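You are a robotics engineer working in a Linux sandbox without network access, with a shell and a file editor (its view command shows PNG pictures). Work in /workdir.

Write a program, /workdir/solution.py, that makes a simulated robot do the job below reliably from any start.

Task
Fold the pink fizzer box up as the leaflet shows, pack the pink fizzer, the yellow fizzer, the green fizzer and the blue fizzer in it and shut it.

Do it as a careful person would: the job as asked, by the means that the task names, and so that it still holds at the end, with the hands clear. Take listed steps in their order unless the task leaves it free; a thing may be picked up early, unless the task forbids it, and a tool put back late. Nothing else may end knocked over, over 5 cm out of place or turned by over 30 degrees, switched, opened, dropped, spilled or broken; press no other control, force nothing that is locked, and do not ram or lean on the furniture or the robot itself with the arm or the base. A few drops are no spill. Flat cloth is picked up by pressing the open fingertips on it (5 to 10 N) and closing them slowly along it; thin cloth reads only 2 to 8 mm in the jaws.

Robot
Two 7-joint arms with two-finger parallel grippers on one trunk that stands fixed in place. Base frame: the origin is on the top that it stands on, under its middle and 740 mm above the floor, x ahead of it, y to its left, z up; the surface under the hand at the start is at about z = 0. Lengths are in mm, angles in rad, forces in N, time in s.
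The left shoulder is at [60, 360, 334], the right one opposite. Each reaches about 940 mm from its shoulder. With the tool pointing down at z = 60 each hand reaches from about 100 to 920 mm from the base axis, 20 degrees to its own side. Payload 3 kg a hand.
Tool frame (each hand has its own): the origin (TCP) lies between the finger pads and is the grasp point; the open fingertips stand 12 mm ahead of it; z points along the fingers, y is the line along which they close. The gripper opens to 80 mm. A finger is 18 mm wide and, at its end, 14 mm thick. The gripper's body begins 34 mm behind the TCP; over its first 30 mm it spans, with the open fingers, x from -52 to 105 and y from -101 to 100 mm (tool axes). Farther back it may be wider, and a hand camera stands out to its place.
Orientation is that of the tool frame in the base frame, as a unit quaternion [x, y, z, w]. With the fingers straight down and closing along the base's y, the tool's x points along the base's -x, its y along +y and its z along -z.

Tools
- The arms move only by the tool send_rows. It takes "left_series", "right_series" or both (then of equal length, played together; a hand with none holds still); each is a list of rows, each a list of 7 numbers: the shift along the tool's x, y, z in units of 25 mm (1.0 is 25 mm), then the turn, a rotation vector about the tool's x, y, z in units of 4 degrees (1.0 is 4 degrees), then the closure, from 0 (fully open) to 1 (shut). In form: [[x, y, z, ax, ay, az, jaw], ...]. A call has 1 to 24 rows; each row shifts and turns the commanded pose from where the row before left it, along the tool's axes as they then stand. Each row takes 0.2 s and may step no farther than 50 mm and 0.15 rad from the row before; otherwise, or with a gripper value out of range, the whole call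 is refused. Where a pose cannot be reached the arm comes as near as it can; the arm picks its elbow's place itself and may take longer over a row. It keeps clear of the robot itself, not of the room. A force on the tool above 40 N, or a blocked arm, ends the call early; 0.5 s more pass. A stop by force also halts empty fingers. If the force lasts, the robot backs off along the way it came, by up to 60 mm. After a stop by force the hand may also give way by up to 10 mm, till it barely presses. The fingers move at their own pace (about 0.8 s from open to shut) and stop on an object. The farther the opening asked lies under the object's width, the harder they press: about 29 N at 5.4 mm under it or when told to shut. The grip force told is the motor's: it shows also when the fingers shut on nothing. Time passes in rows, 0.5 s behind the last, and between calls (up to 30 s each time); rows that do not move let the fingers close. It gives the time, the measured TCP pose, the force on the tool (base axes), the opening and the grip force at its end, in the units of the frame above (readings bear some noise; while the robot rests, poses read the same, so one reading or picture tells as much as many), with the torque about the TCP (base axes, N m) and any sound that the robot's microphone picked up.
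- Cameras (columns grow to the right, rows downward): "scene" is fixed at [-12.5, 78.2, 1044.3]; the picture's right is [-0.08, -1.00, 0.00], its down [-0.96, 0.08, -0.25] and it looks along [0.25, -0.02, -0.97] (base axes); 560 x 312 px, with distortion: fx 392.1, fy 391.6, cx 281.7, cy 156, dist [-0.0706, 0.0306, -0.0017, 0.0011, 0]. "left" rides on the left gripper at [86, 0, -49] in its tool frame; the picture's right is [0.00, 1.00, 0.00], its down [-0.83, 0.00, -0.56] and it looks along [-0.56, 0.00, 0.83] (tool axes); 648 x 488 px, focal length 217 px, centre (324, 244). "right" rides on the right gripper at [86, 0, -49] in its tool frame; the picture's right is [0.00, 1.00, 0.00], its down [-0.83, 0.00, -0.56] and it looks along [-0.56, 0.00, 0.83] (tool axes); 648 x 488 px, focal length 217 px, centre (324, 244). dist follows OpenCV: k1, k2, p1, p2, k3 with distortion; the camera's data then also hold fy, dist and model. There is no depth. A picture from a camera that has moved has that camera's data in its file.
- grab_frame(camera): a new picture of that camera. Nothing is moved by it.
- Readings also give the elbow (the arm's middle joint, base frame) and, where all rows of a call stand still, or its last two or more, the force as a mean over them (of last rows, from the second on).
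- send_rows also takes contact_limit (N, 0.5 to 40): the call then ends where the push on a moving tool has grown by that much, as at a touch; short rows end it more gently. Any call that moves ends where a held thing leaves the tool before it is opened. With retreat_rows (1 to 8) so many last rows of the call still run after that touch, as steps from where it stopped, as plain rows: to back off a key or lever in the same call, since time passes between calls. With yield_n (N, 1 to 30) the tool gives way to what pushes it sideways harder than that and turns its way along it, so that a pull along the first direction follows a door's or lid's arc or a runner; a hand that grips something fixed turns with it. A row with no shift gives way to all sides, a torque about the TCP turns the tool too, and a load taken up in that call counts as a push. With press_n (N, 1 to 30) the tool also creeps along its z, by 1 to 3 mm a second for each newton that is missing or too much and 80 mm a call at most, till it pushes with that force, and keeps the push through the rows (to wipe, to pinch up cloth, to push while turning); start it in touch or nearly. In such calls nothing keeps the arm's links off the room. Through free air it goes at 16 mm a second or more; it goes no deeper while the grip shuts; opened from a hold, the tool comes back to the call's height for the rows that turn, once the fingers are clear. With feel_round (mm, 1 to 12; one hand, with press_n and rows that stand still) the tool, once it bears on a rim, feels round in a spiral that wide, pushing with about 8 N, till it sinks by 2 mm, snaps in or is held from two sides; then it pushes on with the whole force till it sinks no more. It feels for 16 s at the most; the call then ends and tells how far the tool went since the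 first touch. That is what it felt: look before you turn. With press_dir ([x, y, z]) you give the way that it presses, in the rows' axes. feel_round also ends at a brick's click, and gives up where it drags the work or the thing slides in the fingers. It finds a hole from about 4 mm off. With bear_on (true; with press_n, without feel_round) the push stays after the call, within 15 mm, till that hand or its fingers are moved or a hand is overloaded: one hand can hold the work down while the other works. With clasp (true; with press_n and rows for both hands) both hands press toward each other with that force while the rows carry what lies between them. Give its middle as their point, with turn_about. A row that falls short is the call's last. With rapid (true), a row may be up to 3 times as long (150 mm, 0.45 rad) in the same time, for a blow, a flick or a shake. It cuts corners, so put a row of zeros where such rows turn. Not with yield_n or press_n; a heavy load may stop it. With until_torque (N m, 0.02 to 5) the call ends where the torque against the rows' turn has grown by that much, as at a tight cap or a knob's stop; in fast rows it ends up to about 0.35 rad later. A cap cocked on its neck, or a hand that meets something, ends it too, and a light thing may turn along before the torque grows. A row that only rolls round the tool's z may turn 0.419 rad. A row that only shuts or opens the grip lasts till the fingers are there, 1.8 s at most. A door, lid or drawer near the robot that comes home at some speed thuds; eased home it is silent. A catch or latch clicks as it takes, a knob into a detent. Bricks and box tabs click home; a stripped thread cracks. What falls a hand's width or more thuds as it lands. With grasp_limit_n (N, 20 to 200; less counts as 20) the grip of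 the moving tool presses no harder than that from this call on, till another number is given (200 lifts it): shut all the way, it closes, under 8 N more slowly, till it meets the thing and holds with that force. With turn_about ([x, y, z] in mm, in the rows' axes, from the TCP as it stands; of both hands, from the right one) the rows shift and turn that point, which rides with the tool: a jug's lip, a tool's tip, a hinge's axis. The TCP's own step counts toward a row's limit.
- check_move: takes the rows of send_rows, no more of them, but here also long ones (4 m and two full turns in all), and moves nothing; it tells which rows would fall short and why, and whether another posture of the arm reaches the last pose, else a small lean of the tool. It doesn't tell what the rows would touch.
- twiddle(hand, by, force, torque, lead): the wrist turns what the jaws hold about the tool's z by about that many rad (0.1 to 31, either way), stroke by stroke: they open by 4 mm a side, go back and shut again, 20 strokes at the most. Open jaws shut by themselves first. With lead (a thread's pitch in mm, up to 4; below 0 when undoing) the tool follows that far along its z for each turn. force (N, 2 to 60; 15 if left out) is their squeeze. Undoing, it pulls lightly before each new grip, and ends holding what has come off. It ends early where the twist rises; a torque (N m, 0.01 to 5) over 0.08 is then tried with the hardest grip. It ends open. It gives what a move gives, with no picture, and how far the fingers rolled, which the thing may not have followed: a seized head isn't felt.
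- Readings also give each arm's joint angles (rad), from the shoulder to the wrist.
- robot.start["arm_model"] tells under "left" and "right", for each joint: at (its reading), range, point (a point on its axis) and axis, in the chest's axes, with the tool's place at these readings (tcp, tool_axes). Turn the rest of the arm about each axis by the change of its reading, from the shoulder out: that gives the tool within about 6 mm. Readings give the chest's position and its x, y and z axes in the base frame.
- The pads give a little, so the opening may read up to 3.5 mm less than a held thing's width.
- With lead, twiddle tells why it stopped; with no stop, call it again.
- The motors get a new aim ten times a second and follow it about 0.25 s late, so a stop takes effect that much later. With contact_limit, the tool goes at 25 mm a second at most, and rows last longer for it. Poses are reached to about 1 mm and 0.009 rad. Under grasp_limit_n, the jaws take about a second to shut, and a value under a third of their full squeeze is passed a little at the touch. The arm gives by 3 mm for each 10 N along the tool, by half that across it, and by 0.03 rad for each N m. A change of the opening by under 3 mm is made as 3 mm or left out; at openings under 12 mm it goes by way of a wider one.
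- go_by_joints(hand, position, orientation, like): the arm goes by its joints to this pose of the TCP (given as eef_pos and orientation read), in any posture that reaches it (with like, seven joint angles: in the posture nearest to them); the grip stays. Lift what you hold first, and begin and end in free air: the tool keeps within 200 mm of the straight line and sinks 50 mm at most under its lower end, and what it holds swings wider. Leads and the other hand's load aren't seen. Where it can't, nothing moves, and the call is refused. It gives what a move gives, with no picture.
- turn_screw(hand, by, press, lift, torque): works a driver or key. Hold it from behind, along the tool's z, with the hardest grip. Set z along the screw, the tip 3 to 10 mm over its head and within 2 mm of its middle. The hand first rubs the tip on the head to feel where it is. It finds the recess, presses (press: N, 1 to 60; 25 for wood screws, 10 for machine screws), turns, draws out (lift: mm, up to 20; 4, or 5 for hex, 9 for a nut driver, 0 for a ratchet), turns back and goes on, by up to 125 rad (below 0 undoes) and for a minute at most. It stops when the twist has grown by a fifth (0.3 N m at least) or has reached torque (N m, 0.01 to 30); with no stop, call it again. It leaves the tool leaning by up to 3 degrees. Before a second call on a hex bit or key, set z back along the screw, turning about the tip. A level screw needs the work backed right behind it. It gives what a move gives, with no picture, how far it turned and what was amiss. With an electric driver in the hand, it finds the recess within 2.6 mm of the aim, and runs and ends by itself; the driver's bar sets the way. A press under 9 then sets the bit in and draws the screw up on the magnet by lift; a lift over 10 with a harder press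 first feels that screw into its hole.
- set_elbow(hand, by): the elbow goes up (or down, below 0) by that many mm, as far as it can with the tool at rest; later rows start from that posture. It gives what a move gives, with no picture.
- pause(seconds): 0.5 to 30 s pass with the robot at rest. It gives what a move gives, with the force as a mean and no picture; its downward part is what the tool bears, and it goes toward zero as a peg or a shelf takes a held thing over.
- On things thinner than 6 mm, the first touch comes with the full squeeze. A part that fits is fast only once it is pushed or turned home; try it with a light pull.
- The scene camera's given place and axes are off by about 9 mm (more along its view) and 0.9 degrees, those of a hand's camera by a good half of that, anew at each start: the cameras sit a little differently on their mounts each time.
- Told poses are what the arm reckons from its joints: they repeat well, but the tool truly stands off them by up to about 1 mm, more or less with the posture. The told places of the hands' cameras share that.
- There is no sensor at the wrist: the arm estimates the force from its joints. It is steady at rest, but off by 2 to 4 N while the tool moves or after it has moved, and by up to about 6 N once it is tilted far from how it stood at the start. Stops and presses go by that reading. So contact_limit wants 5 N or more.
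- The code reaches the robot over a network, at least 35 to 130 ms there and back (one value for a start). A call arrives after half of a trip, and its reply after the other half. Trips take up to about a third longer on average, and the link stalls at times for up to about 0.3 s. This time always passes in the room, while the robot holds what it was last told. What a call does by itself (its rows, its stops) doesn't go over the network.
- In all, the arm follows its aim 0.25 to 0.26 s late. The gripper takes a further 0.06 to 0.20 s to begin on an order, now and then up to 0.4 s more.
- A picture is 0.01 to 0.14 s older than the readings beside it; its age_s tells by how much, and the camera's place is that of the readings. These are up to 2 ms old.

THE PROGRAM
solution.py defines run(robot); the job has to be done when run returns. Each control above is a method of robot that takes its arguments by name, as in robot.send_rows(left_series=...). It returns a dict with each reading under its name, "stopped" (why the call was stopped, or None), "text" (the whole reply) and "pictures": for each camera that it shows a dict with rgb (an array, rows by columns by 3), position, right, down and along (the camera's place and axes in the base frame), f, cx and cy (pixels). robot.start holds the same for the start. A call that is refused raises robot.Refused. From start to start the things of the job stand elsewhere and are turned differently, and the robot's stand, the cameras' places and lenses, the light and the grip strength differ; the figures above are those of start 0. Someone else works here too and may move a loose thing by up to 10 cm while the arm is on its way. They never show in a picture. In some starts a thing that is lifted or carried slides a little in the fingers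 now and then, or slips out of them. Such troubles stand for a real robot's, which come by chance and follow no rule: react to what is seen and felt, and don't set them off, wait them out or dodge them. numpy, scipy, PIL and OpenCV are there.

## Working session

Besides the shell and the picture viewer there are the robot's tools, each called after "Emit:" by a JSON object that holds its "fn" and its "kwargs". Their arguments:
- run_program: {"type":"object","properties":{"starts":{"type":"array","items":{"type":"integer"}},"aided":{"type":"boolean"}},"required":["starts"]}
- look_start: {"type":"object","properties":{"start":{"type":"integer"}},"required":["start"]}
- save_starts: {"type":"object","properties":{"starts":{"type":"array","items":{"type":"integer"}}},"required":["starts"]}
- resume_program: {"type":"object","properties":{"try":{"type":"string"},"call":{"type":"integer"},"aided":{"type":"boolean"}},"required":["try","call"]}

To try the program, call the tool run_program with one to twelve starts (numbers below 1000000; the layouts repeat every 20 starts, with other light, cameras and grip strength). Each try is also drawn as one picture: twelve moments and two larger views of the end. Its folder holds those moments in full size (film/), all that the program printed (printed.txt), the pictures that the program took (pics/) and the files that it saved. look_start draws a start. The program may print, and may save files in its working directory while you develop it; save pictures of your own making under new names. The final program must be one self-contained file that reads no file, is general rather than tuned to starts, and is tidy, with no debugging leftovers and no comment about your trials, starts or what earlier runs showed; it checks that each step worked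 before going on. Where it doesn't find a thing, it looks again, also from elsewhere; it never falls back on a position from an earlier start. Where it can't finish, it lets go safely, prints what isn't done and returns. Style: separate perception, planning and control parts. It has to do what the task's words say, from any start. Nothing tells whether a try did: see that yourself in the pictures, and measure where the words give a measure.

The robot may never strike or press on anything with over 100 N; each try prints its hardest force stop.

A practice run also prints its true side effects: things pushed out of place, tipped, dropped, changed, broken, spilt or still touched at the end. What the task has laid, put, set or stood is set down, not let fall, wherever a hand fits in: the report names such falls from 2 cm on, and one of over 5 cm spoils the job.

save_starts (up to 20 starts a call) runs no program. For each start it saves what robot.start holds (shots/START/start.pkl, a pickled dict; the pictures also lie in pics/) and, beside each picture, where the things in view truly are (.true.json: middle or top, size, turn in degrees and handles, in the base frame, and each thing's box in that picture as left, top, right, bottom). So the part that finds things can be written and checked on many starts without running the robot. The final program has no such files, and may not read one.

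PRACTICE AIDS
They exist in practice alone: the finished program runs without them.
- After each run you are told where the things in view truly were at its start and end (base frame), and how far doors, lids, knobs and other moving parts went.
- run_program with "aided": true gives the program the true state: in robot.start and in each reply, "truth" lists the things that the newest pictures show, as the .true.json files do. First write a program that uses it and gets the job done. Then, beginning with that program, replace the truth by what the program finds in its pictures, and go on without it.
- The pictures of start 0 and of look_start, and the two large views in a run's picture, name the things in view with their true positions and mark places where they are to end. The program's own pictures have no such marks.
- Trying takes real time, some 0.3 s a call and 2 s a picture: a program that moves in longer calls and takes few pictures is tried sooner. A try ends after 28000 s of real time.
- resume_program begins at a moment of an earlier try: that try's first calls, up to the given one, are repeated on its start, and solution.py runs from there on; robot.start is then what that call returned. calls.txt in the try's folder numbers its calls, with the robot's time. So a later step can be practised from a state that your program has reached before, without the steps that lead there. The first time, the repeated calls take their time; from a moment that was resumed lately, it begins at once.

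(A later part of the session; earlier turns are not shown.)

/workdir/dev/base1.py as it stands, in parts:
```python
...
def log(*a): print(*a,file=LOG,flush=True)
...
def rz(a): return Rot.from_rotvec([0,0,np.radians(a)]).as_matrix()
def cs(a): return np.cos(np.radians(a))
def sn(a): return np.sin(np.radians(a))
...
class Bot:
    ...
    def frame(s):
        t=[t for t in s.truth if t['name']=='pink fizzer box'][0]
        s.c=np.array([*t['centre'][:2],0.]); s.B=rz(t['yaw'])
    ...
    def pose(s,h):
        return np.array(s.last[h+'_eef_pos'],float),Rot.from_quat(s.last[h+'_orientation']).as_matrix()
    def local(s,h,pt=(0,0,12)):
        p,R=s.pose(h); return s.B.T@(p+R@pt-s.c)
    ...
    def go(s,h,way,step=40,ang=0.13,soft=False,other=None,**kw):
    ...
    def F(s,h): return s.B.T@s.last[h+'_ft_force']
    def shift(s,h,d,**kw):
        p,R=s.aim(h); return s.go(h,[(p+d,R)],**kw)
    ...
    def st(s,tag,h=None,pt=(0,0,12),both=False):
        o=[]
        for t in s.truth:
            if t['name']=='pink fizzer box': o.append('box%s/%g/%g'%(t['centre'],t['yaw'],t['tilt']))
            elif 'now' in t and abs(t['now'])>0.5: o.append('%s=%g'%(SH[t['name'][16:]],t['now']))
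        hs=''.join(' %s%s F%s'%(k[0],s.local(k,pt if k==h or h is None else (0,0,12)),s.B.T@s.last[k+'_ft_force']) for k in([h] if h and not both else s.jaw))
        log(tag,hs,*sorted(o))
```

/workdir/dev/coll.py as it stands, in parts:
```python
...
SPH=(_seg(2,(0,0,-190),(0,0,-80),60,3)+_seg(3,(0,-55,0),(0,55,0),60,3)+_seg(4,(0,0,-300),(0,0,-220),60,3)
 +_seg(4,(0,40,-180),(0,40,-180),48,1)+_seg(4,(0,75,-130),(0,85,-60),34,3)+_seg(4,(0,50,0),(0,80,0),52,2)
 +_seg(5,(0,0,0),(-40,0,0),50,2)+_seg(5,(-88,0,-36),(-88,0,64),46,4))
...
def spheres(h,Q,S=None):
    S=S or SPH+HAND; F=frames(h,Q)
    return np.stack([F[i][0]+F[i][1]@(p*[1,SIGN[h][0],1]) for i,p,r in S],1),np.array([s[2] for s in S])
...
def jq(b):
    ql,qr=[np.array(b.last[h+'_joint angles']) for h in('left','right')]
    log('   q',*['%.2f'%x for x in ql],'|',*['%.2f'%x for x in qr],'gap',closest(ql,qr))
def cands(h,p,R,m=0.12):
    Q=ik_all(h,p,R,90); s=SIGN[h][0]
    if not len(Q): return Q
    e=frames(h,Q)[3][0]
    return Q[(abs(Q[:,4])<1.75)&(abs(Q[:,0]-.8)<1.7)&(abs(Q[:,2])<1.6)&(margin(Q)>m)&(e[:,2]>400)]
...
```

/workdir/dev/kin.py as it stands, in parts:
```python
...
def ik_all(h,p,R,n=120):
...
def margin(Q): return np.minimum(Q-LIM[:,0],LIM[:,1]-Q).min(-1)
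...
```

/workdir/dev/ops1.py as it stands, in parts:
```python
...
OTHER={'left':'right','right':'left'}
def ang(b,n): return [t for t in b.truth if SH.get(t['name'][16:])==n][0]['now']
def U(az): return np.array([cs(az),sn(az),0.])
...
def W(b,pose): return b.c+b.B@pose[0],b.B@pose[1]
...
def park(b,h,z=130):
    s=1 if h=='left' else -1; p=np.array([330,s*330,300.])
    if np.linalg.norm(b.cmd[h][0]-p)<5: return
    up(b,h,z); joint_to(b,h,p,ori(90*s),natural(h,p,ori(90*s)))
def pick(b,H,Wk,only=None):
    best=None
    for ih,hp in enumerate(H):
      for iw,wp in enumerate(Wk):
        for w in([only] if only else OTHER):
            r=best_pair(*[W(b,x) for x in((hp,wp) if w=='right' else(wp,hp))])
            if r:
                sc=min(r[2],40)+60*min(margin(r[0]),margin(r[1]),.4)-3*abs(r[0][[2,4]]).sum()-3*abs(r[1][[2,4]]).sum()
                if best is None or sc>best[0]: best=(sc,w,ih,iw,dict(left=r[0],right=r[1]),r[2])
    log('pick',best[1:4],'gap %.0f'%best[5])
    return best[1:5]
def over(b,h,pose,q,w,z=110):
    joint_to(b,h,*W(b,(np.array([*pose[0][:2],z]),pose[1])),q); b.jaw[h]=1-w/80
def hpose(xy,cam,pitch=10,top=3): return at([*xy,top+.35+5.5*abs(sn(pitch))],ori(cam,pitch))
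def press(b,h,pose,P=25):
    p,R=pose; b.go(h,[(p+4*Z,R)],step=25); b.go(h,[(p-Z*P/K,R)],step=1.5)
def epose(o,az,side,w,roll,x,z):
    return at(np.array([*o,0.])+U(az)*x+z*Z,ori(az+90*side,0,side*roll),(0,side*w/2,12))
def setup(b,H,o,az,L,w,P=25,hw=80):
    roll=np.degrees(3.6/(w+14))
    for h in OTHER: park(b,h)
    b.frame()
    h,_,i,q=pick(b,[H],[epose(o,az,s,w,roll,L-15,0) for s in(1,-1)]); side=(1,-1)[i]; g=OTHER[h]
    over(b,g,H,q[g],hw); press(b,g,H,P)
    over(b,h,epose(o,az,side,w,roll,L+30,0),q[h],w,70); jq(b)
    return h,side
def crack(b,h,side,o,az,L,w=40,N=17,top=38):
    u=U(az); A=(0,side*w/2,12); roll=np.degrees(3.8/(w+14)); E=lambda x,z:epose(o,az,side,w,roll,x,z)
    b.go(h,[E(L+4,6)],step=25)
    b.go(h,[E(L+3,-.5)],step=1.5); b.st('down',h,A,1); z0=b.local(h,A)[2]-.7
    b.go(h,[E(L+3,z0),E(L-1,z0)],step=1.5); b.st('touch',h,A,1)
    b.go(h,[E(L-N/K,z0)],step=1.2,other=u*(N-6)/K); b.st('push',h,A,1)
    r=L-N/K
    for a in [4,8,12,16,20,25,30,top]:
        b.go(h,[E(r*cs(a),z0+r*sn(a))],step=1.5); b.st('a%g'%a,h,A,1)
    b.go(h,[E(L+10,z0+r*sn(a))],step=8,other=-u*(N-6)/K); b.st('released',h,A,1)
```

```bash
cd /workdir && python3 - <<'EOF'
s=open('dev/ops1.py').read()
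s=s[:s.index('def crack')]+'''def crack(b,h,side,o,az,L,w=40,N=17,P=25,top=38):
    u=U(az); A=(0,side*w/2,12); roll=np.degrees(3.8/(w+14)); E=lambda x,z:epose(o,az,side,w,roll,x,z); g=OTHER[h]
    b.go(h,[E(L+4,6)],step=25)
    b.go(h,[E(L+3,-.5)],step=1.5); b.st('down',h,A,1); z0=b.local(h,A)[2]-1
    b.go(h,[E(L+3,z0),E(L-3,z0)],step=1.5); b.st('touch',h,A,1); x=L-3
    for n in [.6*N,N,N]:
        x-=(n-b.F(h)@u)/K; d=(b.F(g)+u*n*.55-Z*P)/K
        b.go(h,[E(x,z0)]*2,step=1.2,other=d); b.st('push',h,A,1)
    d=(b.local(h,A)-[*o,0])@u-L; r=x-d
    for a in [4,8,12,16,20,25,30,top]:
        b.go(h,[E(d+r*cs(a),z0+r*sn(a))],step=1.5); b.st('a%g'%a,h,A,1)
    b.go(h,[E(L+10,z0+r*sn(a))],step=8,other=-u*N*.55/K); b.st('released',h,A,1)
    b.go(h,[E(L+50,50)])
'''
open('dev/ops1.py','w').write(s)
EOF
cat > dev/e6.py <<'EOF'
def run(robot):
    b=Bot(robot); b.frame()
    for s,az,N in[(1,0,21),(-1,180,17)]:
        h,side=setup(b,hpose((-58*s,0),az+180,18),(81.5*s,0),az,43.5,40,P=22)
        crack(b,h,side,(81.5*s,0),az,43.5,N=N)
        park(b,h)
    for h in OTHER: park(b,h)
EOF
dev/mk e6
```

```text
(no output)
```

Emit:
{"fn": "resume_program", "kwargs": {"try": "017_start2", "call": 11, "aided": true}}

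```text
start 2: the program ran to its end; ended at 114 s after 50 calls; force stops 0; side effects: none; picture: runs/022_start2/film.png
truly, at the start (base frame, mm): pink fizzer box middle [314.0, -41.0, 2.0], turned -126.0 degrees; pink fizzer middle [286.0, 306.0, 13.0], turned 44.0 degrees; pink fizzer box inside top [315.0, -42.0, 3.0], turned -126.0 degrees; yellow fizzer middle [340.0, 359.0, 13.0], turned 44.0 degrees; green fizzer middle [233.0, 361.0, 13.0], turned 44.0 degrees; blue fizzer middle [288.0, 414.0, 13.0], turned 44.0 degrees; fizzer box leaflet middle [592.0, 205.0, 133.0], turned -92.0 degrees; fizzer tray middle [287.0, 360.0, 6.0], turned 44.0 degrees; pink fizzer box left back ear middle [451.0, -14.0, 2.0], turned to 0.0 degrees (shut 90.0, open 0.0); pink fizzer box left lid wing middle [521.0, -77.0, 2.0], turned to 0.0 degrees (shut 90.0, open 0.0); pink fizzer box left side middle [375.0, 42.0, 2.0], turned to 0.0 degrees (shut 90.0, open 0.0); pink fizzer box back wall middle [391.0, -97.0, 2.0], turned to -0.0 degrees (shut 90.0, open 0.0); pink fizzer box lid middle [464.0, -151.0, 2.0], turned to 0.0 degrees (shut 90.0, open 0.0); pink fizzer box left front ear middle [296.0, 100.0, 2.0], turned to -0.0 degrees (shut 90.0, open 0.0); pink fizzer box lid flap middle [534.0, -202.0, 2.0], turned to 0.0 degrees (shut 90.0, open 0.0); pink fizzer box front wall middle [236.0, 16.0, 2.0], turned to -0.0 degrees (shut 90.0, open 0.0)
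truly, at the end (base frame, mm): pink fizzer box middle [324.0, -13.0, 2.0], turned -127.0 degrees; pink fizzer middle [286.0, 306.0, 13.0], turned 44.0 degrees; pink fizzer box inside top [325.0, -14.0, 3.0], turned -127.0 degrees; yellow fizzer middle [340.0, 359.0, 13.0], turned 44.0 degrees; green fizzer middle [233.0, 361.0, 13.0], turned 44.0 degrees; blue fizzer middle [288.0, 414.0, 13.0], turned 44.0 degrees; fizzer tray middle [287.0, 360.0, 6.0], turned 44.0 degrees; pink fizzer box right lid wing middle [420.0, -200.0, 2.0], turned to 0.0 degrees (shut 90.0, open 0.0); pink fizzer box right back ear middle [339.0, -152.0, 2.0], turned to 0.1 degrees (shut 90.0, open 0.0); fizzer box leaflet middle [592.0, 205.0, 133.0], turned -92.0 degrees; pink fizzer box left front ear middle [307.0, 128.0, 2.0], turned to 0.0 degrees (shut 90.0, open 0.0); pink fizzer box right side middle [262.0, -96.0, 2.0], turned to 1.0 degrees (shut 90.0, open 0.0); pink fizzer box lid middle [473.0, -124.0, 2.0], turned to -0.0 degrees (shut 90.0, open 0.0); pink fizzer box lid flap middle [542.0, -175.0, 2.0], turned to -0.0 degrees (shut 90.0, open 0.0); pink fizzer box left side middle [385.0, 70.0, 2.0], turned to 0.9 degrees (shut 90.0, open 0.0); purple t-shirt middle [626.0, -372.0, 31.0], its own corners (two of the hem, then the upper outer ends) [[594.0, -383.0, 9.0], [620.0, -390.0, 1.0], [684.0, -458.0, 1.0], [599.0, -272.0, 2.0]], the middle of its top edge [670.0, -355.0, 2.0], 21% lying open
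truly, parts that move: pink fizzer box left back ear turns from 90 (shut) to 0 (open) degrees: 0 at the start, -0.2 to 0.1 on the way, -0 at the end; pink fizzer box left lid wing turns from 90 (shut) to 0 (open) degrees: 0 at the start, 0 to 0 on the way, 0 at the end; pink fizzer box left side turns from 90 (shut) to 0 (open) degrees: 0 at the start, 0 to 16.6 on the way, 0.9 at the end; pink fizzer box back wall turns from 90 (shut) to 0 (open) degrees: -0 at the start, -0 to 0.1 on the way, 0 at the end; pink fizzer box lid turns from 90 (shut) to 0 (open) degrees: 0 at the start, -0.1 to 0 on the way, -0 at the end; pink fizzer box left front ear turns from 90 (shut) to 0 (open) degrees: -0 at the start, -0 to -0 on the way, 0 at the end; pink fizzer box lid flap turns from 90 (shut) to 0 (open) degrees: 0 at the start, 0 to 0 on the way, -0 at the end; pink fizzer box front wall turns from 90 (shut) to 0 (open) degrees: -0 at the start, -0 to 0.2 on the way, 0.2 at the end
```

```bash
cd /workdir; dev/lg
```

```text
pick ('left', 0, 1) gap 12
   q 1.60 0.42 -0.35 2.31 0.20 0.48 0.45 | 0.84 0.58 0.08 2.12 -0.07 0.75 -3.10 gap 36 L5[0. 0. 0.] R4[  0.  80. -95.]
down  l[128.6   0.3   2.2] F[-1.9  1.   5.2] r[-59.5   0.2   5.1] F[ 9.   0.5 20.9] box[325.0, -12.0, 2.0]/-127/0
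touch  l[123.7  -0.3   2.3] F[ 2.4 -2.3  3.7] r[-59.9   0.2   5.1] F[ 8.   0.8 20.5] box[325.0, -11.0, 2.0]/-127/0
push  l[122.8  -0.5   2.2] F[ 9.7 -0.9  1.3] r[-60.    0.2   5. ] F[-5.  -0.3 17. ] box[325.0, -11.0, 2.0]/-127/0
push  l[121.9  -0.9   3. ] F[16.9  0.6  0. ] r[-60.2   0.2   4.9] F[-8.3 -1.1 22.2] Rs=0.7 box[325.0, -11.0, 2.0]/-127/0
push  l[121.5  -0.9   3. ] F[18.6  0.   0.9] r[-60.4   0.2   4.8] F[-10.7  -1.3  23.5] Rs=0.8 box[325.0, -11.0, 2.0]/-127/0
a4  l[121.3  -1.1   5.7] F[18.1  0.2  0.2] r[-60.4   0.2   4.8] F[-10.8  -1.3  23.5] Rs=4.3 box[325.0, -11.0, 2.0]/-127/0
a8  l[121.1  -0.7   7.7] F[18.9 -0.   0.8] r[-60.2   0.3   4.8] F[-10.9  -1.3  23.5] Rs=7.4 box[325.0, -11.0, 2.0]/-127/0
a12  l[120.6  -1.   10.4] F[18.6  0.4  0.8] r[-60.2   0.3   4.8] F[-13.    0.1  22.7] Rs=11.1 box[325.0, -11.0, 2.0]/-127/0
a16  l[120.1  -0.9  12.4] F[18.6  1.  -0.5] r[-60.2   0.3   4.8] F[-12.9   0.   22.6] Rs=13.8 box[325.0, -11.0, 2.0]/-127/0
a20  l[110.3  -0.3  12.4] F[0.7 0.  1.1] r[-59.3   0.2   4.7] F[-8.7  0.6 24.6] Rs=0.7 box[325.0, -12.0, 2.0]/-127/0
a25  l[110.1  -0.1  15.9] F[-1.   0.1  0.5] r[-59.2   0.3   4.7] F[-8.3  0.6 24.4] Rs=0.7 box[325.0, -12.0, 2.0]/-127/0
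a30  l[108.   -0.5  18.6] F[-0.5 -0.5  1.1] r[-59.    0.2   4.7] F[-8.1  0.6 24.6] Rs=0.7 box[325.0, -12.0, 2.0]/-127/0
a38  l[106.1   0.2  23. ] F[-0.3 -0.8  0.8] r[-59.    0.2   4.7] F[-7.6  0.6 24.7] Rs=0.7 box[324.0, -12.0, 2.0]/-127/0
released  l[135.4  -0.3  22.2] F[-0.9 -0.7  0.6] r[-59.    0.2   4.7] F[ 3.8  0.5 29.7] Rs=0.7 box[324.0, -12.0, 2.0]/-127/0
pick ('right', 0, 0) gap 12
   q 2.12 0.82 -0.86 2.28 0.67 0.60 1.69 | 0.95 0.52 -0.02 2.08 0.02 0.61 1.55 gap 68 L7[-38.   0. -72.] R7[  0. -72. -60.]
down  l[58.3  0.9  5.8] F[-4.1 -8.1 27.6] r[-128.2   -0.1    0.7] F[ 4.  -0.7  0.6] Rs=0.9 box[324.0, -13.0, 2.0]/-127/0
touch  l[58.4  0.9  5.8] F[-4.  -7.8 27.5] r[-123.1    0.1    0.5] F[-0.3 -0.9 -0.1] Rs=1 box[324.0, -13.0, 2.0]/-127/0
push  l[58.5  1.   5.9] F[ 4.7  2.1 20.6] r[-122.4    0.3    1.4] F[-7.7 -0.1 -2.5] Ls=1.2 Rs=1 box[324.0, -14.0, 2.0]/-127/0
push  l[58.8  0.9  5.8] F[ 8.8  0.5 22.9] r[-121.1    0.2    3.1] F[-13.6  -0.5  -2.4] Ls=3.3 Rs=1 box[324.0, -14.0, 2.0]/-127/0
push  l[59.   0.8  5.7] F[ 8.1 -0.4 26. ] r[-120.8    0.3    3.1] F[-16.    0.5  -2.4] Ls=3.4 Rs=1 box[324.0, -14.0, 2.0]/-127/0
a4  l[59.1  0.8  5.7] F[ 8.5 -0.5 26. ] r[-120.7    0.1    5.6] F[-16.    0.2  -2.4] Ls=6.7 Rs=1 box[324.0, -14.0, 2.0]/-127/0
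a8  l[59.3  0.8  5.3] F[ 8.8 -0.4 25.8] r[-120.3    0.3    7.7] F[-14.5  -1.3  -2.5] Ls=9.7 Rs=1 box[324.0, -14.0, 2.0]/-127/0
a12  l[59.3  0.8  5.3] F[ 9.  -0.5 25.8] r[-119.7    0.2   10.8] F[-15.1   0.1  -2.1] Ls=13.8 Rs=1 box[323.0, -14.0, 2.0]/-127/0
a16  l[59.4  0.8  5.3] F[ 9.3 -2.2 26.2] r[-119.4    0.3   12.7] F[-13.8  -0.3  -2. ] Ls=16.6 Rs=1 box[323.0, -14.0, 2.0]/-127/0
a20  l[59.3  0.8  5.3] F[ 9.1 -2.1 26.1] r[-112.1   -0.1   12.6] F[ 3.6 -0.9 -2.3] Ls=0.8 Rs=1 box[323.0, -14.0, 2.0]/-127/0
a25  l[59.2  0.8  5.3] F[ 8.7 -2.2 26.4] r[-110.3    0.2   15.9] F[ 3.  -1.9 -1.9] Ls=0.8 Rs=1 box[324.0, -14.0, 2.0]/-127/0
a30  l[59.   0.8  5.3] F[ 8.6 -2.1 26.2] r[-108.8   -0.    18.4] F[ 2.6 -2.2 -1.9] Ls=0.8 Rs=1 box[324.0, -14.0, 2.0]/-127/0
a38  l[58.8  0.8  5.3] F[ 8.2 -2.3 26.6] r[-105.6   -0.1   22.3] F[ 2.1 -1.5 -1.9] Ls=0.8 Rs=1 box[324.0, -14.0, 2.0]/-127/0
released  l[58.8  0.8  5.4] F[ 1.8 -2.4 28. ] r[-135.1   -0.1   22.2] F[ 1.7 -1.3 -1. ] Ls=0.8 Rs=1 box[324.0, -14.0, 2.0]/-127/0
```

```bash
cd /workdir && python3 - <<'EOF'
s=open('dev/ops1.py').read()
s=s[:s.index('def crack')]+'''def crack(b,h,side,o,az,L,w=40,N=9,angles=(3,10,20,28,35),back=True):
    u=U(az); A=(0,side*w/2,12); roll=np.degrees(3.8/(w+14)); E=lambda x,z:epose(o,az,side,w,roll,x,z); g=OTHER[h]
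    b.go(h,[E(L+4,6)],step=25)
    b.go(h,[E(L+3,-1)],step=1.5); b.st('down',h,A); z0=b.local(h,A)[2]-1
    b.go(h,[E(L+3,z0),E(L-3,z0)],step=1.5); x=L-3
    for n in [N,N]:
        x-=(n-b.F(h)@u)/2.4
        b.go(h,[E(x,z0)],step=1.2); b.st('push',h,A,1)
    d=(b.local(h,A)-[*o,0])@u-L; r=x-d; a0=0
    for a in list(angles)+([8] if back else []):
        n=int(abs(a-a0)*L/57.3/(1.5 if a0==0 else 4))+1
        b.go(h,[E(d+r*cs(t),z0+r*sn(t)) for t in np.linspace(a0,a,n+1)[1:]]); b.st('a%g'%a,h,A,1); a0=a
    b.go(h,[E(L+10,z0+r*sn(a))],step=8); b.st('released',h,A)
    b.go(h,[E(L+50,60)])
def fold(b,h,side,o,az,L,a0,a1,w=40,pre=3):
    u=U(az); A=(0,side*w/2,12); E=lambda x,z,r:epose(o,az,side,w,r,x,z)
    def P(a):
        roll=np.interp(a,[a0,a0+25,80,112],[8,25,25,10]); d=np.interp(a,[a0,a0+25],[min(8,L*sn(a0)-3),8])
        if a+roll<90:
            x,z=L*cs(a)+1.5*sn(a)-d*sn(roll),1.5+L*sn(a)-1.5*cs(a)-d*cs(roll)
        else: x,z=(L-d)*cs(a)+1.5*sn(a),1.5+(L-d)*sn(a)-1.5*cs(a)
        return E(x-pre,z,roll)
    p,R=P(a0); b.go(h,[(p+u*10+4*Z,R)],step=25); b.go(h,[(p+u*8,R),(p,R)],step=2); b.st('in',h,A)
    for a in [x for x in(25,45,70,90) if a0<x<a1]+[a1]:
        n=int((a-(t0:=locals().get('t1',a0)))/3.5)+1; t1=a
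        b.go(h,[P(t) for t in np.linspace(t0,a,n+1)[1:]]); b.st('a%g'%a,h,A,1)
    return P
'''
s=s.replace("        n=int((a-(t0:=locals().get('t1',a0)))/3.5)+1; t1=a\n        b.go(h,[P(t) for t in np.linspace(t0,a,n+1)[1:]]); b.st('a%g'%a,h,A,1)","        n=int((a-t0)/3.5)+1\n        b.go(h,[P(t) for t in np.linspace(t0,a,n+1)[1:]]); b.st('a%g'%a,h,A,1); t0=a").replace("b.st('in',h,A)","b.st('in',h,A); t0=a0")
open('dev/ops1.py','w').write(s)
EOF
cat > dev/e6.py <<'EOF'
def run(robot):
    b=Bot(robot); b.frame()
    for s,az in[(1,0),(-1,180)]:
        h,side=setup(b,hpose((-98*s,0),az+180,10),(-81.5*s,0),az,206.5,40,P=22)
        crack(b,h,side,(-81.5*s,0),az,206.5)
        park(b,h)
    for s,az,n in[(1,0,'Rs'),(-1,180,'Ls')]:
        h,side=setup(b,hpose((-45*s,0),az+180,12),(81.5*s,0),az,43.5,30,P=22)
        fold(b,h,side,(81.5*s,0),az,43.5,ang(b,n),110,w=30)
        if s==1:
            b.last=robot.pause(seconds=10); b.truth=b.last['truth']; b.st('10s',h)
        b.shift(h,U(az)*25,step=5); b.st('released',h); b.shift(h,Z*15); b.shift(h,U(az)*50+Z*20)
        park(b,h)
    for h in OTHER: park(b,h)
    b.st('end')
EOF
dev/mk e6
```

```text
(no output)
```

Emit:
{"fn": "resume_program", "kwargs": {"try": "017_start2", "call": 11, "aided": true}}

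```text
start 2: the program ran to its end; ended at 55 s after 17 calls; force stops 0; side effects: fizzer box left side is still touched; picture: runs/023_start2/film.png
truly, at the start (base frame, mm): pink fizzer box middle [314.0, -41.0, 2.0], turned -126.0 degrees; pink fizzer middle [286.0, 306.0, 13.0], turned 44.0 degrees; pink fizzer box inside top [315.0, -42.0, 3.0], turned -126.0 degrees; yellow fizzer middle [340.0, 359.0, 13.0], turned 44.0 degrees; green fizzer middle [233.0, 361.0, 13.0], turned 44.0 degrees; blue fizzer middle [288.0, 414.0, 13.0], turned 44.0 degrees; fizzer box leaflet middle [592.0, 205.0, 133.0], turned -92.0 degrees; fizzer tray middle [287.0, 360.0, 6.0], turned 44.0 degrees; pink fizzer box left back ear middle [451.0, -14.0, 2.0], turned to 0.0 degrees (shut 90.0, open 0.0); pink fizzer box left lid wing middle [521.0, -77.0, 2.0], turned to 0.0 degrees (shut 90.0, open 0.0); pink fizzer box left side middle [375.0, 42.0, 2.0], turned to 0.0 degrees (shut 90.0, open 0.0); pink fizzer box back wall middle [391.0, -97.0, 2.0], turned to -0.0 degrees (shut 90.0, open 0.0); pink fizzer box lid middle [464.0, -151.0, 2.0], turned to 0.0 degrees (shut 90.0, open 0.0); pink fizzer box left front ear middle [296.0, 100.0, 2.0], turned to -0.0 degrees (shut 90.0, open 0.0); pink fizzer box lid flap middle [534.0, -202.0, 2.0], turned to 0.0 degrees (shut 90.0, open 0.0); pink fizzer box front wall middle [236.0, 16.0, 2.0], turned to -0.0 degrees (shut 90.0, open 0.0)
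truly, at the end (base frame, mm): pink fizzer box middle [327.0, -9.0, 2.0], turned -127.0 degrees; pink fizzer middle [286.0, 306.0, 13.0], turned 44.0 degrees; pink fizzer box inside top [328.0, -10.0, 3.0], turned -127.0 degrees; yellow fizzer middle [340.0, 359.0, 13.0], turned 44.0 degrees; green fizzer middle [233.0, 361.0, 13.0], turned 44.0 degrees; blue fizzer middle [288.0, 414.0, 13.0], turned 44.0 degrees; pink fizzer box left side middle [388.0, 73.0, 1.0], turned to -0.1 degrees (shut 90.0, open 0.0); pink fizzer box right side middle [265.0, -92.0, 2.0], turned to 1.0 degrees (shut 90.0, open 0.0); pink fizzer box left back ear middle [464.0, 16.0, 2.0], turned to 0.3 degrees (shut 90.0, open 0.0); pink fizzer box left front ear middle [310.0, 132.0, 2.0], turned to 0.1 degrees (shut 90.0, open 0.0); pink fizzer box right back ear middle [342.0, -149.0, 2.0], turned to 0.1 degrees (shut 90.0, open 0.0); pink fizzer box right front ear middle [187.0, -34.0, 2.0], turned to -0.1 degrees (shut 90.0, open 0.0); pink fizzer box back wall middle [403.0, -67.0, 2.0], turned to 0.0 degrees (shut 90.0, open 0.0); pink fizzer box front wall middle [250.0, 48.0, 2.0], turned to 0.3 degrees (shut 90.0, open 0.0); pink fizzer box wall top middle [230.0, 63.0, 2.0], turned to 0.0 degrees (shut 90.0, open 0.0); pink fizzer box inner wall middle [210.0, 77.0, 2.0], turned to 0.0 degrees (shut 90.0, open 0.0)
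truly, parts that move: pink fizzer box left back ear turns from 90 (shut) to 0 (open) degrees: 0 at the start, 0 to 0.3 on the way, 0.3 at the end; pink fizzer box left lid wing turns from 90 (shut) to 0 (open) degrees: 0 at the start, 0 to 0 on the way, 0 at the end; pink fizzer box left side turns from 90 (shut) to 0 (open) degrees: 0 at the start, -0.1 to 2.4 on the way, -0.1 at the end; pink fizzer box back wall turns from 90 (shut) to 0 (open) degrees: -0 at the start, -0 to 0.8 on the way, 0 at the end; pink fizzer box lid turns from 90 (shut) to 0 (open) degrees: 0 at the start, 0 to 0 on the way, -0 at the end; pink fizzer box left front ear turns from 90 (shut) to 0 (open) degrees: -0 at the start, -0 to 0.1 on the way, 0.1 at the end; pink fizzer box lid flap turns from 90 (shut) to 0 (open) degrees: 0 at the start, 0 to 0 on the way, 0 at the end; pink fizzer box front wall turns from 90 (shut) to 0 (open) degrees: -0 at the start, -0 to 0.3 on the way, 0.3 at the end
```

```bash
cd /workdir; dev/lg
```

```text
pick ('left', 0, 1) gap 42
   q 1.84 0.48 -0.58 2.30 0.43 0.52 0.29 | 0.90 0.61 0.02 2.10 -0.02 0.61 -3.13 gap 54 L5[0. 0. 0.] R4[  0.  80. -95.]
down  l[128.6   0.    2. ] F[-0.8 -3.1  7.3] box[325.0, -12.0, 2.0]/-127/0
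push  l[122.2  -0.2   2.2] F[ 5.2 -0.4  2.2] r[-100.5    0.3    3.8] F[ 4.3 -0.4 17.6] box[326.0, -11.0, 2.0]/-127/0
push  l[121.3  -0.    2. ] F[ 7.2 -0.1  2. ] r[-101.4    0.3    3.7] F[ 1.6 -0.  16.6] box[326.0, -10.0, 2.0]/-127/0
a3  l[120.2  -0.8  10.6] F[ 4.8  0.3 -0.1] r[-102.     0.3    3.7] F[-0.3  0.  15.6] Ls=2.4 box[327.0, -9.0, 5.0]/-127/2 bw=0.8
a10  l[114.5  -0.3  35.9] F[-0.2  0.4  0.4] r[-102.3    0.1    3.8] F[-0.7  0.1 15.6] Rs=1 box[327.0, -9.0, 2.0]/-127/0
a20  l[106.4   0.1  70.1] F[ 0.6 -0.7  0.3] r[-102.3    0.1    3.8] F[-0.9 -0.  15.3] Rs=1 box[327.0, -9.0, 2.0]/-127/0
   ! left hand out of reach, approached as far as the arm can: row 4 (row 4: the arm would meet the other arm; short by 4.0 mm and 0.0 rad)
ABORT  l[82.4  0.  80.7] F[-0.7 -0.7  1.6] r[-102.3    0.1    3.8] F[-0.6  0.  15.4] Rs=1 box[327.0, -9.0, 2.0]/-127/0
   q 2.30 0.67 -1.09 2.35 0.88 0.70 -0.10 | 0.90 0.61 0.02 2.09 -0.02 0.60 -3.13 gap 4 L7[   0.  -62. -122.] R5[0. 0. 0.]
```

```bash
cd /workdir && cat >> dev/coll.py <<'EOF'
def tracks(h,poses):
    T=[cands(h,*poses[0])]
    for p,R in poses[1:]:
        Q=ik_all(h,p,R,200)
        if not len(Q) or not len(T[0]): return None
        T.append(Q[((T[-1][:,None]-Q[None])**2).sum(-1).argmin(1)])
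    T=np.array(T); ok=(margin(T).min(0)>.08)&((abs(np.diff(T,axis=0)).max((0,2))<1.3) if len(T)>1 else True)
    return T[:,ok] if ok.any() else None
NA=len(SPH)
def gap2(ql,qr):
    a,ra=spheres('left',ql); b,rb=spheres('right',qr)
    A=a.reshape(-1,3);B=b.reshape(-1,3)
    D=np.sqrt(np.maximum((A*A).sum(1)[:,None]+(B*B).sum(1)-2*A@B.T,0)).reshape(len(a),len(ra),len(b),len(rb))-ra[:,None,None]-rb
    D[:,NA:,:,NA:]+=1000
    return D.min((1,3))
def best_tracks(PL,PR):
    tl,tr=tracks('left',PL),tracks('right',PR)
    if tl is None or tr is None: return None
    G=np.min([gap2(tl[min(k,len(tl)-1)],tr[min(k,len(tr)-1)]) for k in range(max(len(tl),len(tr)))],0)
    f=lambda t:80*np.minimum(margin(t).min(0),.4)-4*abs(t[...,4]).max(0)-4*abs(t[...,2]).max(0)
    S=np.minimum(G,55)+f(tl)[:,None]+f(tr); i,j=np.unravel_index(S.argmax(),S.shape)
    return S.max(),dict(left=tl[0,i],right=tr[0,j]),G[i,j]
EOF
python3 - <<'EOF'
s=open('dev/ops1.py').read()
i=s.index('def pick'); j=s.index('def over')
s=s[:i]+'''def pick(b,H,Wk,only=None):
    best=None
    for ih,hp in enumerate(H):
      for iw,wp in enumerate(Wk):
        for w in([only] if only else OTHER):
            a,c=[W(b,hp)],[W(b,x) for x in wp]
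            r=best_tracks(*((a,c) if w=='right' else(c,a)))
            if r and(best is None or r[0]>best[0]): best=(r[0],w,ih,iw,r[1],r[2])
    log('pick',best[1:4],'gap %.0f'%best[5])
    return best[1:5]
'''+s[j:]
i=s.index('def setup'); j=s.index('def crack')
s=s[:i]+'''def setup(b,H,paths,w,P=22,hw=80,only=None):
    for h in OTHER: park(b,h)
    b.frame()
    h,ih,i,q=pick(b,H,paths,only); g=OTHER[h]
    over(b,g,H[ih],q[g],hw); press(b,g,H[ih],P)
    over(b,h,paths[i][0],q[h],w,max(90,paths[i][0][0][2])); jq(b)
    return h,i
def arcs(o,az,L,w,angles,roll=4):
    return [[epose(o,az,s,w,roll,L+30,70)]+[epose(o,az,s,w,roll,(L-8)*cs(a),(L-8)*sn(a)) for a in angles] for s in(1,-1)]
'''+s[j:]
s=s.replace('''        x-=(n-b.F(h)@u)/2.4
        b.go(h,[E(x,z0)],step=1.2); b.st('push',h,A,1)''','''        x-=(n-b.F(h)@u)/2.4; d=(b.F(g)+u*n*.7-Z*22)/K
        b.go(h,[E(x,z0)]*2,step=1.2,other=d); b.st('push',h,A,1)''').replace('N=9,','N=12,').replace("E(d+r*cs(t),z0+r*sn(t))","E(d+(r-t/15)*cs(t),z0+(r-t/15)*sn(t))").replace("(3,10,20,28,35)","(3,6,10,15,20,28,36)")
open('dev/ops1.py','w').write(s)
EOF
cat > dev/e6.py <<'EOF'
def run(robot):
    b=Bot(robot); b.frame()
    for s,az in[(1,0),(-1,180)]:
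        h,i=setup(b,[hpose((-96*s,0),az+180,15)],arcs((-81.5*s,0),az,206.5,40,[0,18,36]),40)
        crack(b,h,1-2*i,(-81.5*s,0),az,206.5); jq(b)
        park(b,h)
    for s,az,n in[(1,0,'Rs'),(-1,180,'Ls')]:
        if ang(b,n)<4: return
        h,i=setup(b,[hpose((-45*s,0),az+180,12)],arcs((81.5*s,0),az,43.5,30,[0,60,110],10),30)
        fold(b,h,1-2*i,(81.5*s,0),az,43.5,ang(b,n),110,w=30)
        if s==1:
            b.last=robot.pause(seconds=10); b.truth=b.last['truth']; b.st('10s',h)
        b.shift(h,U(az)*25,step=5); b.st('released',h); b.shift(h,Z*15); b.shift(h,U(az)*50+Z*20)
        park(b,h)
    for h in OTHER: park(b,h)
    b.st('end')
EOF
dev/mk e6
```

```text
(no output)
```

Emit:
{"fn": "resume_program", "kwargs": {"try": "017_start2", "call": 11, "aided": true}}

```text
start 2: the program ran to its end; ended at 54 s after 18 calls; force stops 0; side effects: fizzer box left side is still touched; picture: runs/024_start2/film.png
truly, at the start (base frame, mm): pink fizzer box middle [314.0, -41.0, 2.0], turned -126.0 degrees; pink fizzer middle [286.0, 306.0, 13.0], turned 44.0 degrees; pink fizzer box inside top [315.0, -42.0, 3.0], turned -126.0 degrees; yellow fizzer middle [340.0, 359.0, 13.0], turned 44.0 degrees; green fizzer middle [233.0, 361.0, 13.0], turned 44.0 degrees; blue fizzer middle [288.0, 414.0, 13.0], turned 44.0 degrees; fizzer box leaflet middle [592.0, 205.0, 133.0], turned -92.0 degrees; fizzer tray middle [287.0, 360.0, 6.0], turned 44.0 degrees; pink fizzer box left back ear middle [451.0, -14.0, 2.0], turned to 0.0 degrees (shut 90.0, open 0.0); pink fizzer box left lid wing middle [521.0, -77.0, 2.0], turned to 0.0 degrees (shut 90.0, open 0.0); pink fizzer box left side middle [375.0, 42.0, 2.0], turned to 0.0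 degrees (shut 90.0, open 0.0); pink fizzer box back wall middle [391.0, -97.0, 2.0], turned to -0.0 degrees (shut 90.0, open 0.0); pink fizzer box lid middle [464.0, -151.0, 2.0], turned to 0.0 degrees (shut 90.0, open 0.0); pink fizzer box left front ear middle [296.0, 100.0, 2.0], turned to -0.0 degrees (shut 90.0, open 0.0); pink fizzer box lid flap middle [534.0, -202.0, 2.0], turned to 0.0 degrees (shut 90.0, open 0.0); pink fizzer box front wall middle [236.0, 16.0, 2.0], turned to -0.0 degrees (shut 90.0, open 0.0)
truly, at the end (base frame, mm): pink fizzer box middle [325.0, -11.0, 2.0], turned -127.0 degrees; pink fizzer middle [286.0, 306.0, 13.0], turned 44.0 degrees; pink fizzer box inside top [326.0, -12.0, 3.0], turned -127.0 degrees; yellow fizzer middle [340.0, 359.0, 13.0], turned 44.0 degrees; green fizzer middle [233.0, 361.0, 13.0], turned 44.0 degrees; blue fizzer middle [288.0, 414.0, 13.0], turned 44.0 degrees; pink fizzer box left side middle [387.0, 71.0, 1.0], turned to -0.0 degrees (shut 90.0, open 0.0); pink fizzer box right side middle [264.0, -94.0, 2.0], turned to -0.2 degrees (shut 90.0, open 0.0); pink fizzer box left back ear middle [463.0, 15.0, 2.0], turned to 0.3 degrees (shut 90.0, open 0.0); pink fizzer box left front ear middle [308.0, 130.0, 2.0], turned to 0.2 degrees (shut 90.0, open 0.0); pink fizzer box right back ear middle [340.0, -151.0, 2.0], turned to 0.0 degrees (shut 90.0, open 0.0); pink fizzer box right front ear middle [185.0, -36.0, 2.0], turned to 0.3 degrees (shut 90.0, open 0.0); pink fizzer box back wall middle [402.0, -68.0, 2.0], turned to 0.1 degrees (shut 90.0, open 0.0); pink fizzer box front wall middle [248.0, 46.0, 2.0], turned to 0.6 degrees (shut 90.0, open 0.0); pink fizzer box wall top middle [228.0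, 60.0, 2.0], turned to -0.0 degrees (shut 90.0, open 0.0); pink fizzer box inner wall middle [208.0, 75.0, 2.0], turned to -0.0 degrees (shut 90.0, open 0.0)
truly, parts that move: pink fizzer box left back ear turns from 90 (shut) to 0 (open) degrees: 0 at the start, 0 to 0.3 on the way, 0.3 at the end; pink fizzer box left lid wing turns from 90 (shut) to 0 (open) degrees: 0 at the start, 0 to 0 on the way, 0 at the end; pink fizzer box left side turns from 90 (shut) to 0 (open) degrees: 0 at the start, -0.1 to 8.9 on the way, -0 at the end; pink fizzer box back wall turns from 90 (shut) to 0 (open) degrees: -0 at the start, -0 to 2.6 on the way, 0.1 at the end; pink fizzer box lid turns from 90 (shut) to 0 (open) degrees: 0 at the start, 0 to 0 on the way, -0 at the end; pink fizzer box left front ear turns from 90 (shut) to 0 (open) degrees: -0 at the start, -0 to 0.2 on the way, 0.2 at the end; pink fizzer box lid flap turns from 90 (shut) to 0 (open) degrees: 0 at the start, 0 to 0 on the way, 0 at the end; pink fizzer box front wall turns from 90 (shut) to 0 (open) degrees: -0 at the start, -0 to 0.7 on the way, 0.6 at the end
```

```bash
cd /workdir; dev/lg
```

```text
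pick ('left', 0, 0) gap -26
   q 1.48 0.36 -0.25 2.32 0.06 0.52 -2.59 | 0.28 0.78 0.64 1.99 -0.62 0.87 -2.74 gap 39 L5[0. 0. 0.] R4[  0.  80. -95.]
down  l[128.8   0.    2.1] F[-3.2 -3.5  8.8] box[325.0, -12.0, 2.0]/-127/0
push  l[122.5  -0.4   2.4] F[ 9.9 -0.2  0.8] r[-96.1   0.    5. ] F[-4.8 -1.1 14.9] box[325.0, -11.0, 2.0]/-127/0
push  l[122.2  -0.4   2.3] F[12.1 -1.6  0.8] r[-96.1   0.    4.6] F[-6.4  0.5 18.7] box[325.0, -11.0, 2.0]/-127/0
a3  l[121.6  -0.6  11.9] F[12.9 -1.3  0.2] r[-96.2  -0.    4.6] F[-6.6  0.6 18.7] Ls=2.7 box[325.0, -11.0, 5.0]/-127/3 bw=1
a6  l[120.8  -0.4  23.1] F[12.9 -1.9  0.9] r[-96.2   0.1   4.6] F[-6.6  0.5 18.5] Ls=5.6 Rs=1.3 box[326.0, -11.0, 10.0]/-127/6 bw=1.8
a10  l[118.8  -0.5  37.4] F[14.  -0.3  1.4] r[-96.2   0.1   4.6] F[-6.7  0.6 18.7] Ls=8.9 Rs=4 box[326.0, -10.0, 14.0]/-127/9 bw=2.6 fw=0.7
a15  l[107.9   0.   52.7] F[-1.3  0.  -0.2] r[-96.1   0.    4.6] F[-6.4  0.5 18.7] box[325.0, -11.0, 2.0]/-127/0 fw=0.6
   ! left hand out of reach, approached as far as the arm can: row 3 (row 3: the arm would meet the other arm; short by 3.0 mm and 0.0 rad)
ABORT  l[87.2 -0.1 60.8] F[-1.3  0.1  0.8] r[-96.    0.    4.6] F[-5.9  0.5 19. ] box[325.0, -11.0, 2.0]/-127/0 fw=0.6
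   q 2.03 0.52 -0.81 2.36 0.64 0.54 -3.08 | 0.28 0.77 0.64 2.01 -0.63 0.84 -2.73 gap 8 L5[-88.   0. -36.] R4[   0.   75. -130.]
```

```bash
cd /workdir && cat runs/022_start2/calls.txt | head -22 | tr '\n' ';'; cat > dev/e7.py <<'EOF'
def run(robot):
    b=Bot(robot); b.c=np.array([325,-11.,0]); b.B=rz(-127); h,g='left','right'; side=-1; o=(81.5,0); az=0; L=43.5; u=U(0)
    H=hpose((-58,0),180,18); b.cmd[g]=(b.pose(g)[0],b.pose(g)[1])
    def engage(w,N,dz):
        A=(0,side*w/2,12); roll=np.degrees(3.8/(w+14)); E=lambda x,z,r=0:epose(o,az,side,w,roll+r,x,z); b.jaw[h]=1-w/80
        b.go(h,[E(L+15,20),E(L+15,20),E(L+4,6)],step=10)
        b.go(h,[E(L+3,-1)],step=1.5); b.st('down',h,A); z0=b.local(h,A)[2]-dz
        b.go(h,[E(L+3,z0),E(L-3,z0)],step=1.5); x=L-3
        for n in [N*.7,N]:
            x-=(n-b.F(h)@u)/2.4; d=(b.F(g)+u*n*.6-Z*23)/K
            b.go(h,[E(x,z0)]*2,step=1.2,other=d)
        b.st('push',h,A,1)
        return E,A,x,z0
    lost=lambda:b.F(h)@u<3.5
    log('V4'); E,A,x,z0=engage(40,12,1)
    for i in range(5):
        b.go(h,[E(x,z0+22),E(x,z0+6)],step=4); b.st('osc',h,A)
        if lost(): break
    log('V3')
    if lost(): E,A,x,z0=engage(40,12,1)
    b.go(h,[E(x,z0+16)],step=2)
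    for r in range(4,36,4):
        b.go(h,[E(x,z0+16,r)],ang=.03); b.st('r%d'%r,h,A)
        if lost(): break
    log('V1'); E,A,x,z0=engage(70,20,2.5)
    d=(b.local(h,A)-[*o,0])@u-L; r=x-d
    for a in [6,10,12,14,15,16,17,18,19,20,21,22,24,26,28,30,34]:
        b.go(h,[E(d+r*cs(a),z0+r*sn(a))],step=1.5); b.st('a%g'%a,h,A)
        if lost(): break
EOF
dev/mk e7
```

```text
1 3.5 s send_rows;2 6.6 s send_rows;3 6.7 s grab_frame;4 9.2 s send_rows;5 10.5 s send_rows;6 12.3 s send_rows;7 17.6 s send_rows;8 20.0 s send_rows;9 21.2 s send_rows;10 21.9 s send_rows;11 24.1 s send_rows;12 25.8 s go_by_joints;13 27.4 s go_by_joints;14 30.7 s go_by_joints;15 32.1 s send_rows;16 34.3 s send_rows;17 38.3 s go_by_joints;18 39.5 s send_rows;19 41.0 s send_rows;20 42.8 s send_rows;21 44.4 s send_rows;22 46.0 s send_rows;
```

Emit:
{"fn": "resume_program", "kwargs": {"try": "022_start2", "call": 17, "aided": true}}

```text
start 2: the program ran to its end; ended at 79 s after 33 calls; force stops 0; side effects: fizzer box is still touched; picture: runs/025_start2/film.png
truly, at the start (base frame, mm): pink fizzer box middle [314.0, -41.0, 2.0], turned -126.0 degrees; pink fizzer middle [286.0, 306.0, 13.0], turned 44.0 degrees; pink fizzer box inside top [315.0, -42.0, 3.0], turned -126.0 degrees; yellow fizzer middle [340.0, 359.0, 13.0], turned 44.0 degrees; green fizzer middle [233.0, 361.0, 13.0], turned 44.0 degrees; blue fizzer middle [288.0, 414.0, 13.0], turned 44.0 degrees; fizzer box leaflet middle [592.0, 205.0, 133.0], turned -92.0 degrees; fizzer tray middle [287.0, 360.0, 6.0], turned 44.0 degrees; pink fizzer box left back ear middle [451.0, -14.0, 2.0], turned to 0.0 degrees (shut 90.0, open 0.0); pink fizzer box left lid wing middle [521.0, -77.0, 2.0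], turned to 0.0 degrees (shut 90.0, open 0.0); pink fizzer box left side middle [375.0, 42.0, 2.0], turned to 0.0 degrees (shut 90.0, open 0.0); pink fizzer box back wall middle [391.0, -97.0, 2.0], turned to -0.0 degrees (shut 90.0, open 0.0); pink fizzer box lid middle [464.0, -151.0, 2.0], turned to 0.0 degrees (shut 90.0, open 0.0); pink fizzer box left front ear middle [296.0, 100.0, 2.0], turned to -0.0 degrees (shut 90.0, open 0.0); pink fizzer box lid flap middle [534.0, -202.0, 2.0], turned to 0.0 degrees (shut 90.0, open 0.0); pink fizzer box front wall middle [236.0, 16.0, 2.0], turned to -0.0 degrees (shut 90.0, open 0.0)
truly, at the end (base frame, mm): pink fizzer box middle [324.0, -12.0, 2.0], turned -127.0 degrees; pink fizzer middle [286.0, 306.0, 13.0], turned 44.0 degrees; pink fizzer box inside top [325.0, -13.0, 3.0], turned -127.0 degrees; yellow fizzer middle [340.0, 359.0, 13.0], turned 44.0 degrees; green fizzer middle [233.0, 361.0, 13.0], turned 44.0 degrees; blue fizzer middle [288.0, 414.0, 13.0], turned 44.0 degrees; pink fizzer box right side middle [262.0, -94.0, 3.0], turned to 4.9 degrees (shut 90.0, open 0.0); pink fizzer box left side middle [386.0, 71.0, 2.0], turned to 0.5 degrees (shut 90.0, open 0.0); pink fizzer box right back ear middle [339.0, -151.0, 3.0], turned to 0.1 degrees (shut 90.0, open 0.0); pink fizzer box right front ear middle [184.0, -36.0, 3.0], turned to -0.0 degrees (shut 90.0, open 0.0); pink fizzer box left back ear middle [462.0, 13.0, 2.0], turned to 0.2 degrees (shut 90.0, open 0.0); pink fizzer box left front ear middle [307.0, 129.0, 2.0], turned to 0.0 degrees (shut 90.0, open 0.0); pink fizzer box back wall middle [401.0, -69.0, 2.0], turned to 0.2 degrees (shut 90.0, open 0.0); pink fizzer box front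 wall middle [247.0, 45.0, 2.0], turned to 0.0 degrees (shut 90.0, open 0.0); pink fizzer box wall top middle [227.0, 60.0, 2.0], turned to 0.0 degrees (shut 90.0, open 0.0); pink fizzer box inner wall middle [208.0, 75.0, 2.0], turned to -0.0 degrees (shut 90.0, open 0.0)
truly, parts that move: pink fizzer box left back ear turns from 90 (shut) to 0 (open) degrees: 0 at the start, 0 to 0.2 on the way, 0.2 at the end; pink fizzer box left lid wing turns from 90 (shut) to 0 (open) degrees: 0 at the start, 0 to 0 on the way, 0 at the end; pink fizzer box left side turns from 90 (shut) to 0 (open) degrees: 0 at the start, 0 to 0.5 on the way, 0.5 at the end; pink fizzer box back wall turns from 90 (shut) to 0 (open) degrees: -0 at the start, -0 to 0.3 on the way, 0.2 at the end; pink fizzer box lid turns from 90 (shut) to 0 (open) degrees: 0 at the start, 0 to 0 on the way, -0 at the end; pink fizzer box left front ear turns from 90 (shut) to 0 (open) degrees: -0 at the start, -0 to -0 on the way, 0 at the end; pink fizzer box lid flap turns from 90 (shut) to 0 (open) degrees: 0 at the start, 0 to 0 on the way, 0 at the end; pink fizzer box front wall turns from 90 (shut) to 0 (open) degrees: -0 at the start, -0 to -0 on the way, 0 at the end
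```

```bash
cd /workdir; dev/lg
```

```text
V4
down  l[127.9   0.3   2. ] F[-1.1 -1.4  6.7] box[325.0, -12.0, 2.0]/-127/0
push  l[123.5  -0.4   2.3] F[11.3  0.4  0.5] r[-59.3   0.1   5. ] F[-5.4 -0.6 20.9] box[326.0, -11.0, 2.0]/-127/0
osc  l[118.5  -0.2   6.6] F[-0.4 -0.7  1.2] box[325.0, -11.0, 2.0]/-127/0
V3
down  l[128.1   0.5   2.1] F[-1.  -1.3  8. ] box[325.0, -11.0, 2.0]/-127/0
push  l[123.6  -0.1   2.4] F[10.8 -0.1  1.2] r[-59.   0.   5.] F[-8.7 -0.7 19.6] box[325.0, -11.0, 2.0]/-127/0
r4  l[118.8   0.4  17. ] F[-1.5 -0.2  0.4] box[325.0, -11.0, 2.0]/-127/0
V1
down  l[128.2   0.3   1.7] F[-0.7 -0.3  6.7] box[325.0, -12.0, 2.0]/-127/0
push  l[123.9  -0.1   1.7] F[18.5  0.7  0.9] r[-57.5  -0.    4.8] F[-13.2   0.4  20.3] box[325.0, -11.0, 2.0]/-127/0
a6  l[123.6  -0.3   5.4] F[18.9  1.  -0.2] Rs=4.6 box[325.0, -11.0, 2.0]/-127/0
a10  l[123.1  -0.4   8.2] F[19.8 -0.1 -0.1] Rs=8.7 box[325.0, -11.0, 2.0]/-127/0
a12  l[123.1  -0.4   8.7] F[18.3 -1.5 -0.3] Rs=9.3 box[325.0, -11.0, 2.0]/-127/0
a14  l[123.   -0.7   9.9] F[18.2 -1.9  0.3] Rs=10.9 box[325.0, -11.0, 2.0]/-127/0
a15  l[122.6  -0.7  10.6] F[18.9  0.2  0.7] Rs=12.1 box[325.0, -11.0, 2.0]/-127/0
a16  l[122.4  -0.7  11.2] F[16.9 -1.   0.9] Rs=12.9 box[325.0, -11.0, 2.0]/-127/0
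a17  l[122.3  -0.8  11.5] F[16.8 -1.   0.5] Rs=13.3 box[325.0, -11.0, 2.0]/-127/0
a18  l[122.4  -0.7  12.5] F[17.7  0.8  0.8] Rs=14.5 box[325.0, -11.0, 2.0]/-127/0
a19  l[122.3  -0.7  12.8] F[16.7 -0.8  0.6] Rs=14.9 box[325.0, -11.0, 2.0]/-127/0
a20  l[122.   -0.8  13.2] F[16.8 -1.1  1. ] Rs=15.6 box[325.0, -11.0, 2.0]/-127/0
a21  l[121.7  -0.7  14.2] F[16.  -0.7  0.8] Rs=17 box[325.0, -11.0, 2.0]/-127/0
a22  l[121.8  -0.8  15.1] F[15.4 -1.   1. ] Rs=17.9 box[325.0, -11.0, 2.0]/-127/0
a24  l[121.2  -0.7  15.7] F[17.5 -2.   1.8] Rs=18.8 box[325.0, -11.0, 2.0]/-127/0
a26  l[120.5  -0.6  18. ] F[17.4  0.1  2.4] Rs=22.2 box[325.0, -11.0, 2.0]/-127/0
a28  l[113.1  -0.8  16.7] F[-2.3 -0.9  0.1] Rs=4.9 box[324.0, -12.0, 2.0]/-127/0
```

```bash
cd /workdir && cat > dev/e7.py <<'EOF'
def run(robot):
    b=Bot(robot); b.c=np.array([325,-11.,0]); b.B=rz(-127); h,g='left','right'; side=-1; o=(81.5,0); az=0; L=43.5; u=U(0)
    def engage(w,N,Fz):
        A=(0,side*w/2,12); roll=np.degrees(3.3/(w+14)); E=lambda x,z,r=0:epose(o,az,side,w,roll+r,x,z); b.jaw[h]=1-w/80
        b.go(h,[E(L+15,20),E(L+15,20),E(L+4,6)],step=10)
        b.go(h,[E(L+2,-1)],step=1.5); b.st('down',h,A); z0=b.local(h,A)[2]-Fz/K
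        b.go(h,[E(L+2,z0),E(L-3,z0)],step=1.5); x=L-3
        for n in [N*.7,N]:
            x-=(n-b.F(h)@u)/2.4; d=(b.F(g)+u*n*.6-Z*23)/K; z0-=(Fz-b.F(h)[2])/K*(n<N)
            b.go(h,[E(x,z0)]*2,step=1.2,other=d)
        b.st('push',h,A,1)
        return E,A,x,z0+Fz/K
    lost=lambda:b.F(h)@u<2.5
    for N in[7,13]:
        log('V4'); E,A,x,z0=engage(80,N,8)
        for i in range(4):
            b.go(h,[E(x,z0+25),E(x,z0+6)],step=4); b.st('osc',h,A)
            if lost(): break
        else:
            b.go(h,[E(x,z0+20)],step=2)
            for r in range(8,36,8):
                b.go(h,[E(x,z0+20,r)],ang=.04); b.st('r%d'%r,h,A)
                if lost(): break
    log('V1'); E,A,x,z0=engage(80,20,10)
    d=(b.local(h,A)-[*o,0])@u-L; r=x-d
    for a in [10,18,22,26,30,34,38]:
        b.go(h,[E(d+r*cs(a),z0+r*sn(a))],step=1.5); b.st('a%g'%a,h,A)
        if lost(): break
    b.shift(h,u*25); b.st('rel',h)
EOF
dev/mk e7
```

```text
(no output)
```

Emit:
{"fn": "resume_program", "kwargs": {"try": "022_start2", "call": 17, "aided": true}}

```text
start 2: the simulator could not run this start; take another
```

```bash
cd /workdir; dev/lg
```

```text
(no output)
```

```bash
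cd /workdir && ls runs | tail -3; ls -la $(ls -d runs/* | tail -1)
```

```text
024_start2
025_start2
026_start2
total 28
drwxr-xr-x  3 agent agent  4096 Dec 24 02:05 .
drwxr-xr-x 27 agent agent  4096 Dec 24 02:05 ..
drwxr-xr-x  2 agent agent  4096 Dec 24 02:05 .link
-rw-r--r--  1 agent agent     0 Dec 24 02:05 log.txt
-rw-r--r--  1 agent agent     0 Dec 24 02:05 printed.txt
-rw-r--r--  1 agent agent 14597 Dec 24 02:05 solution.py
```

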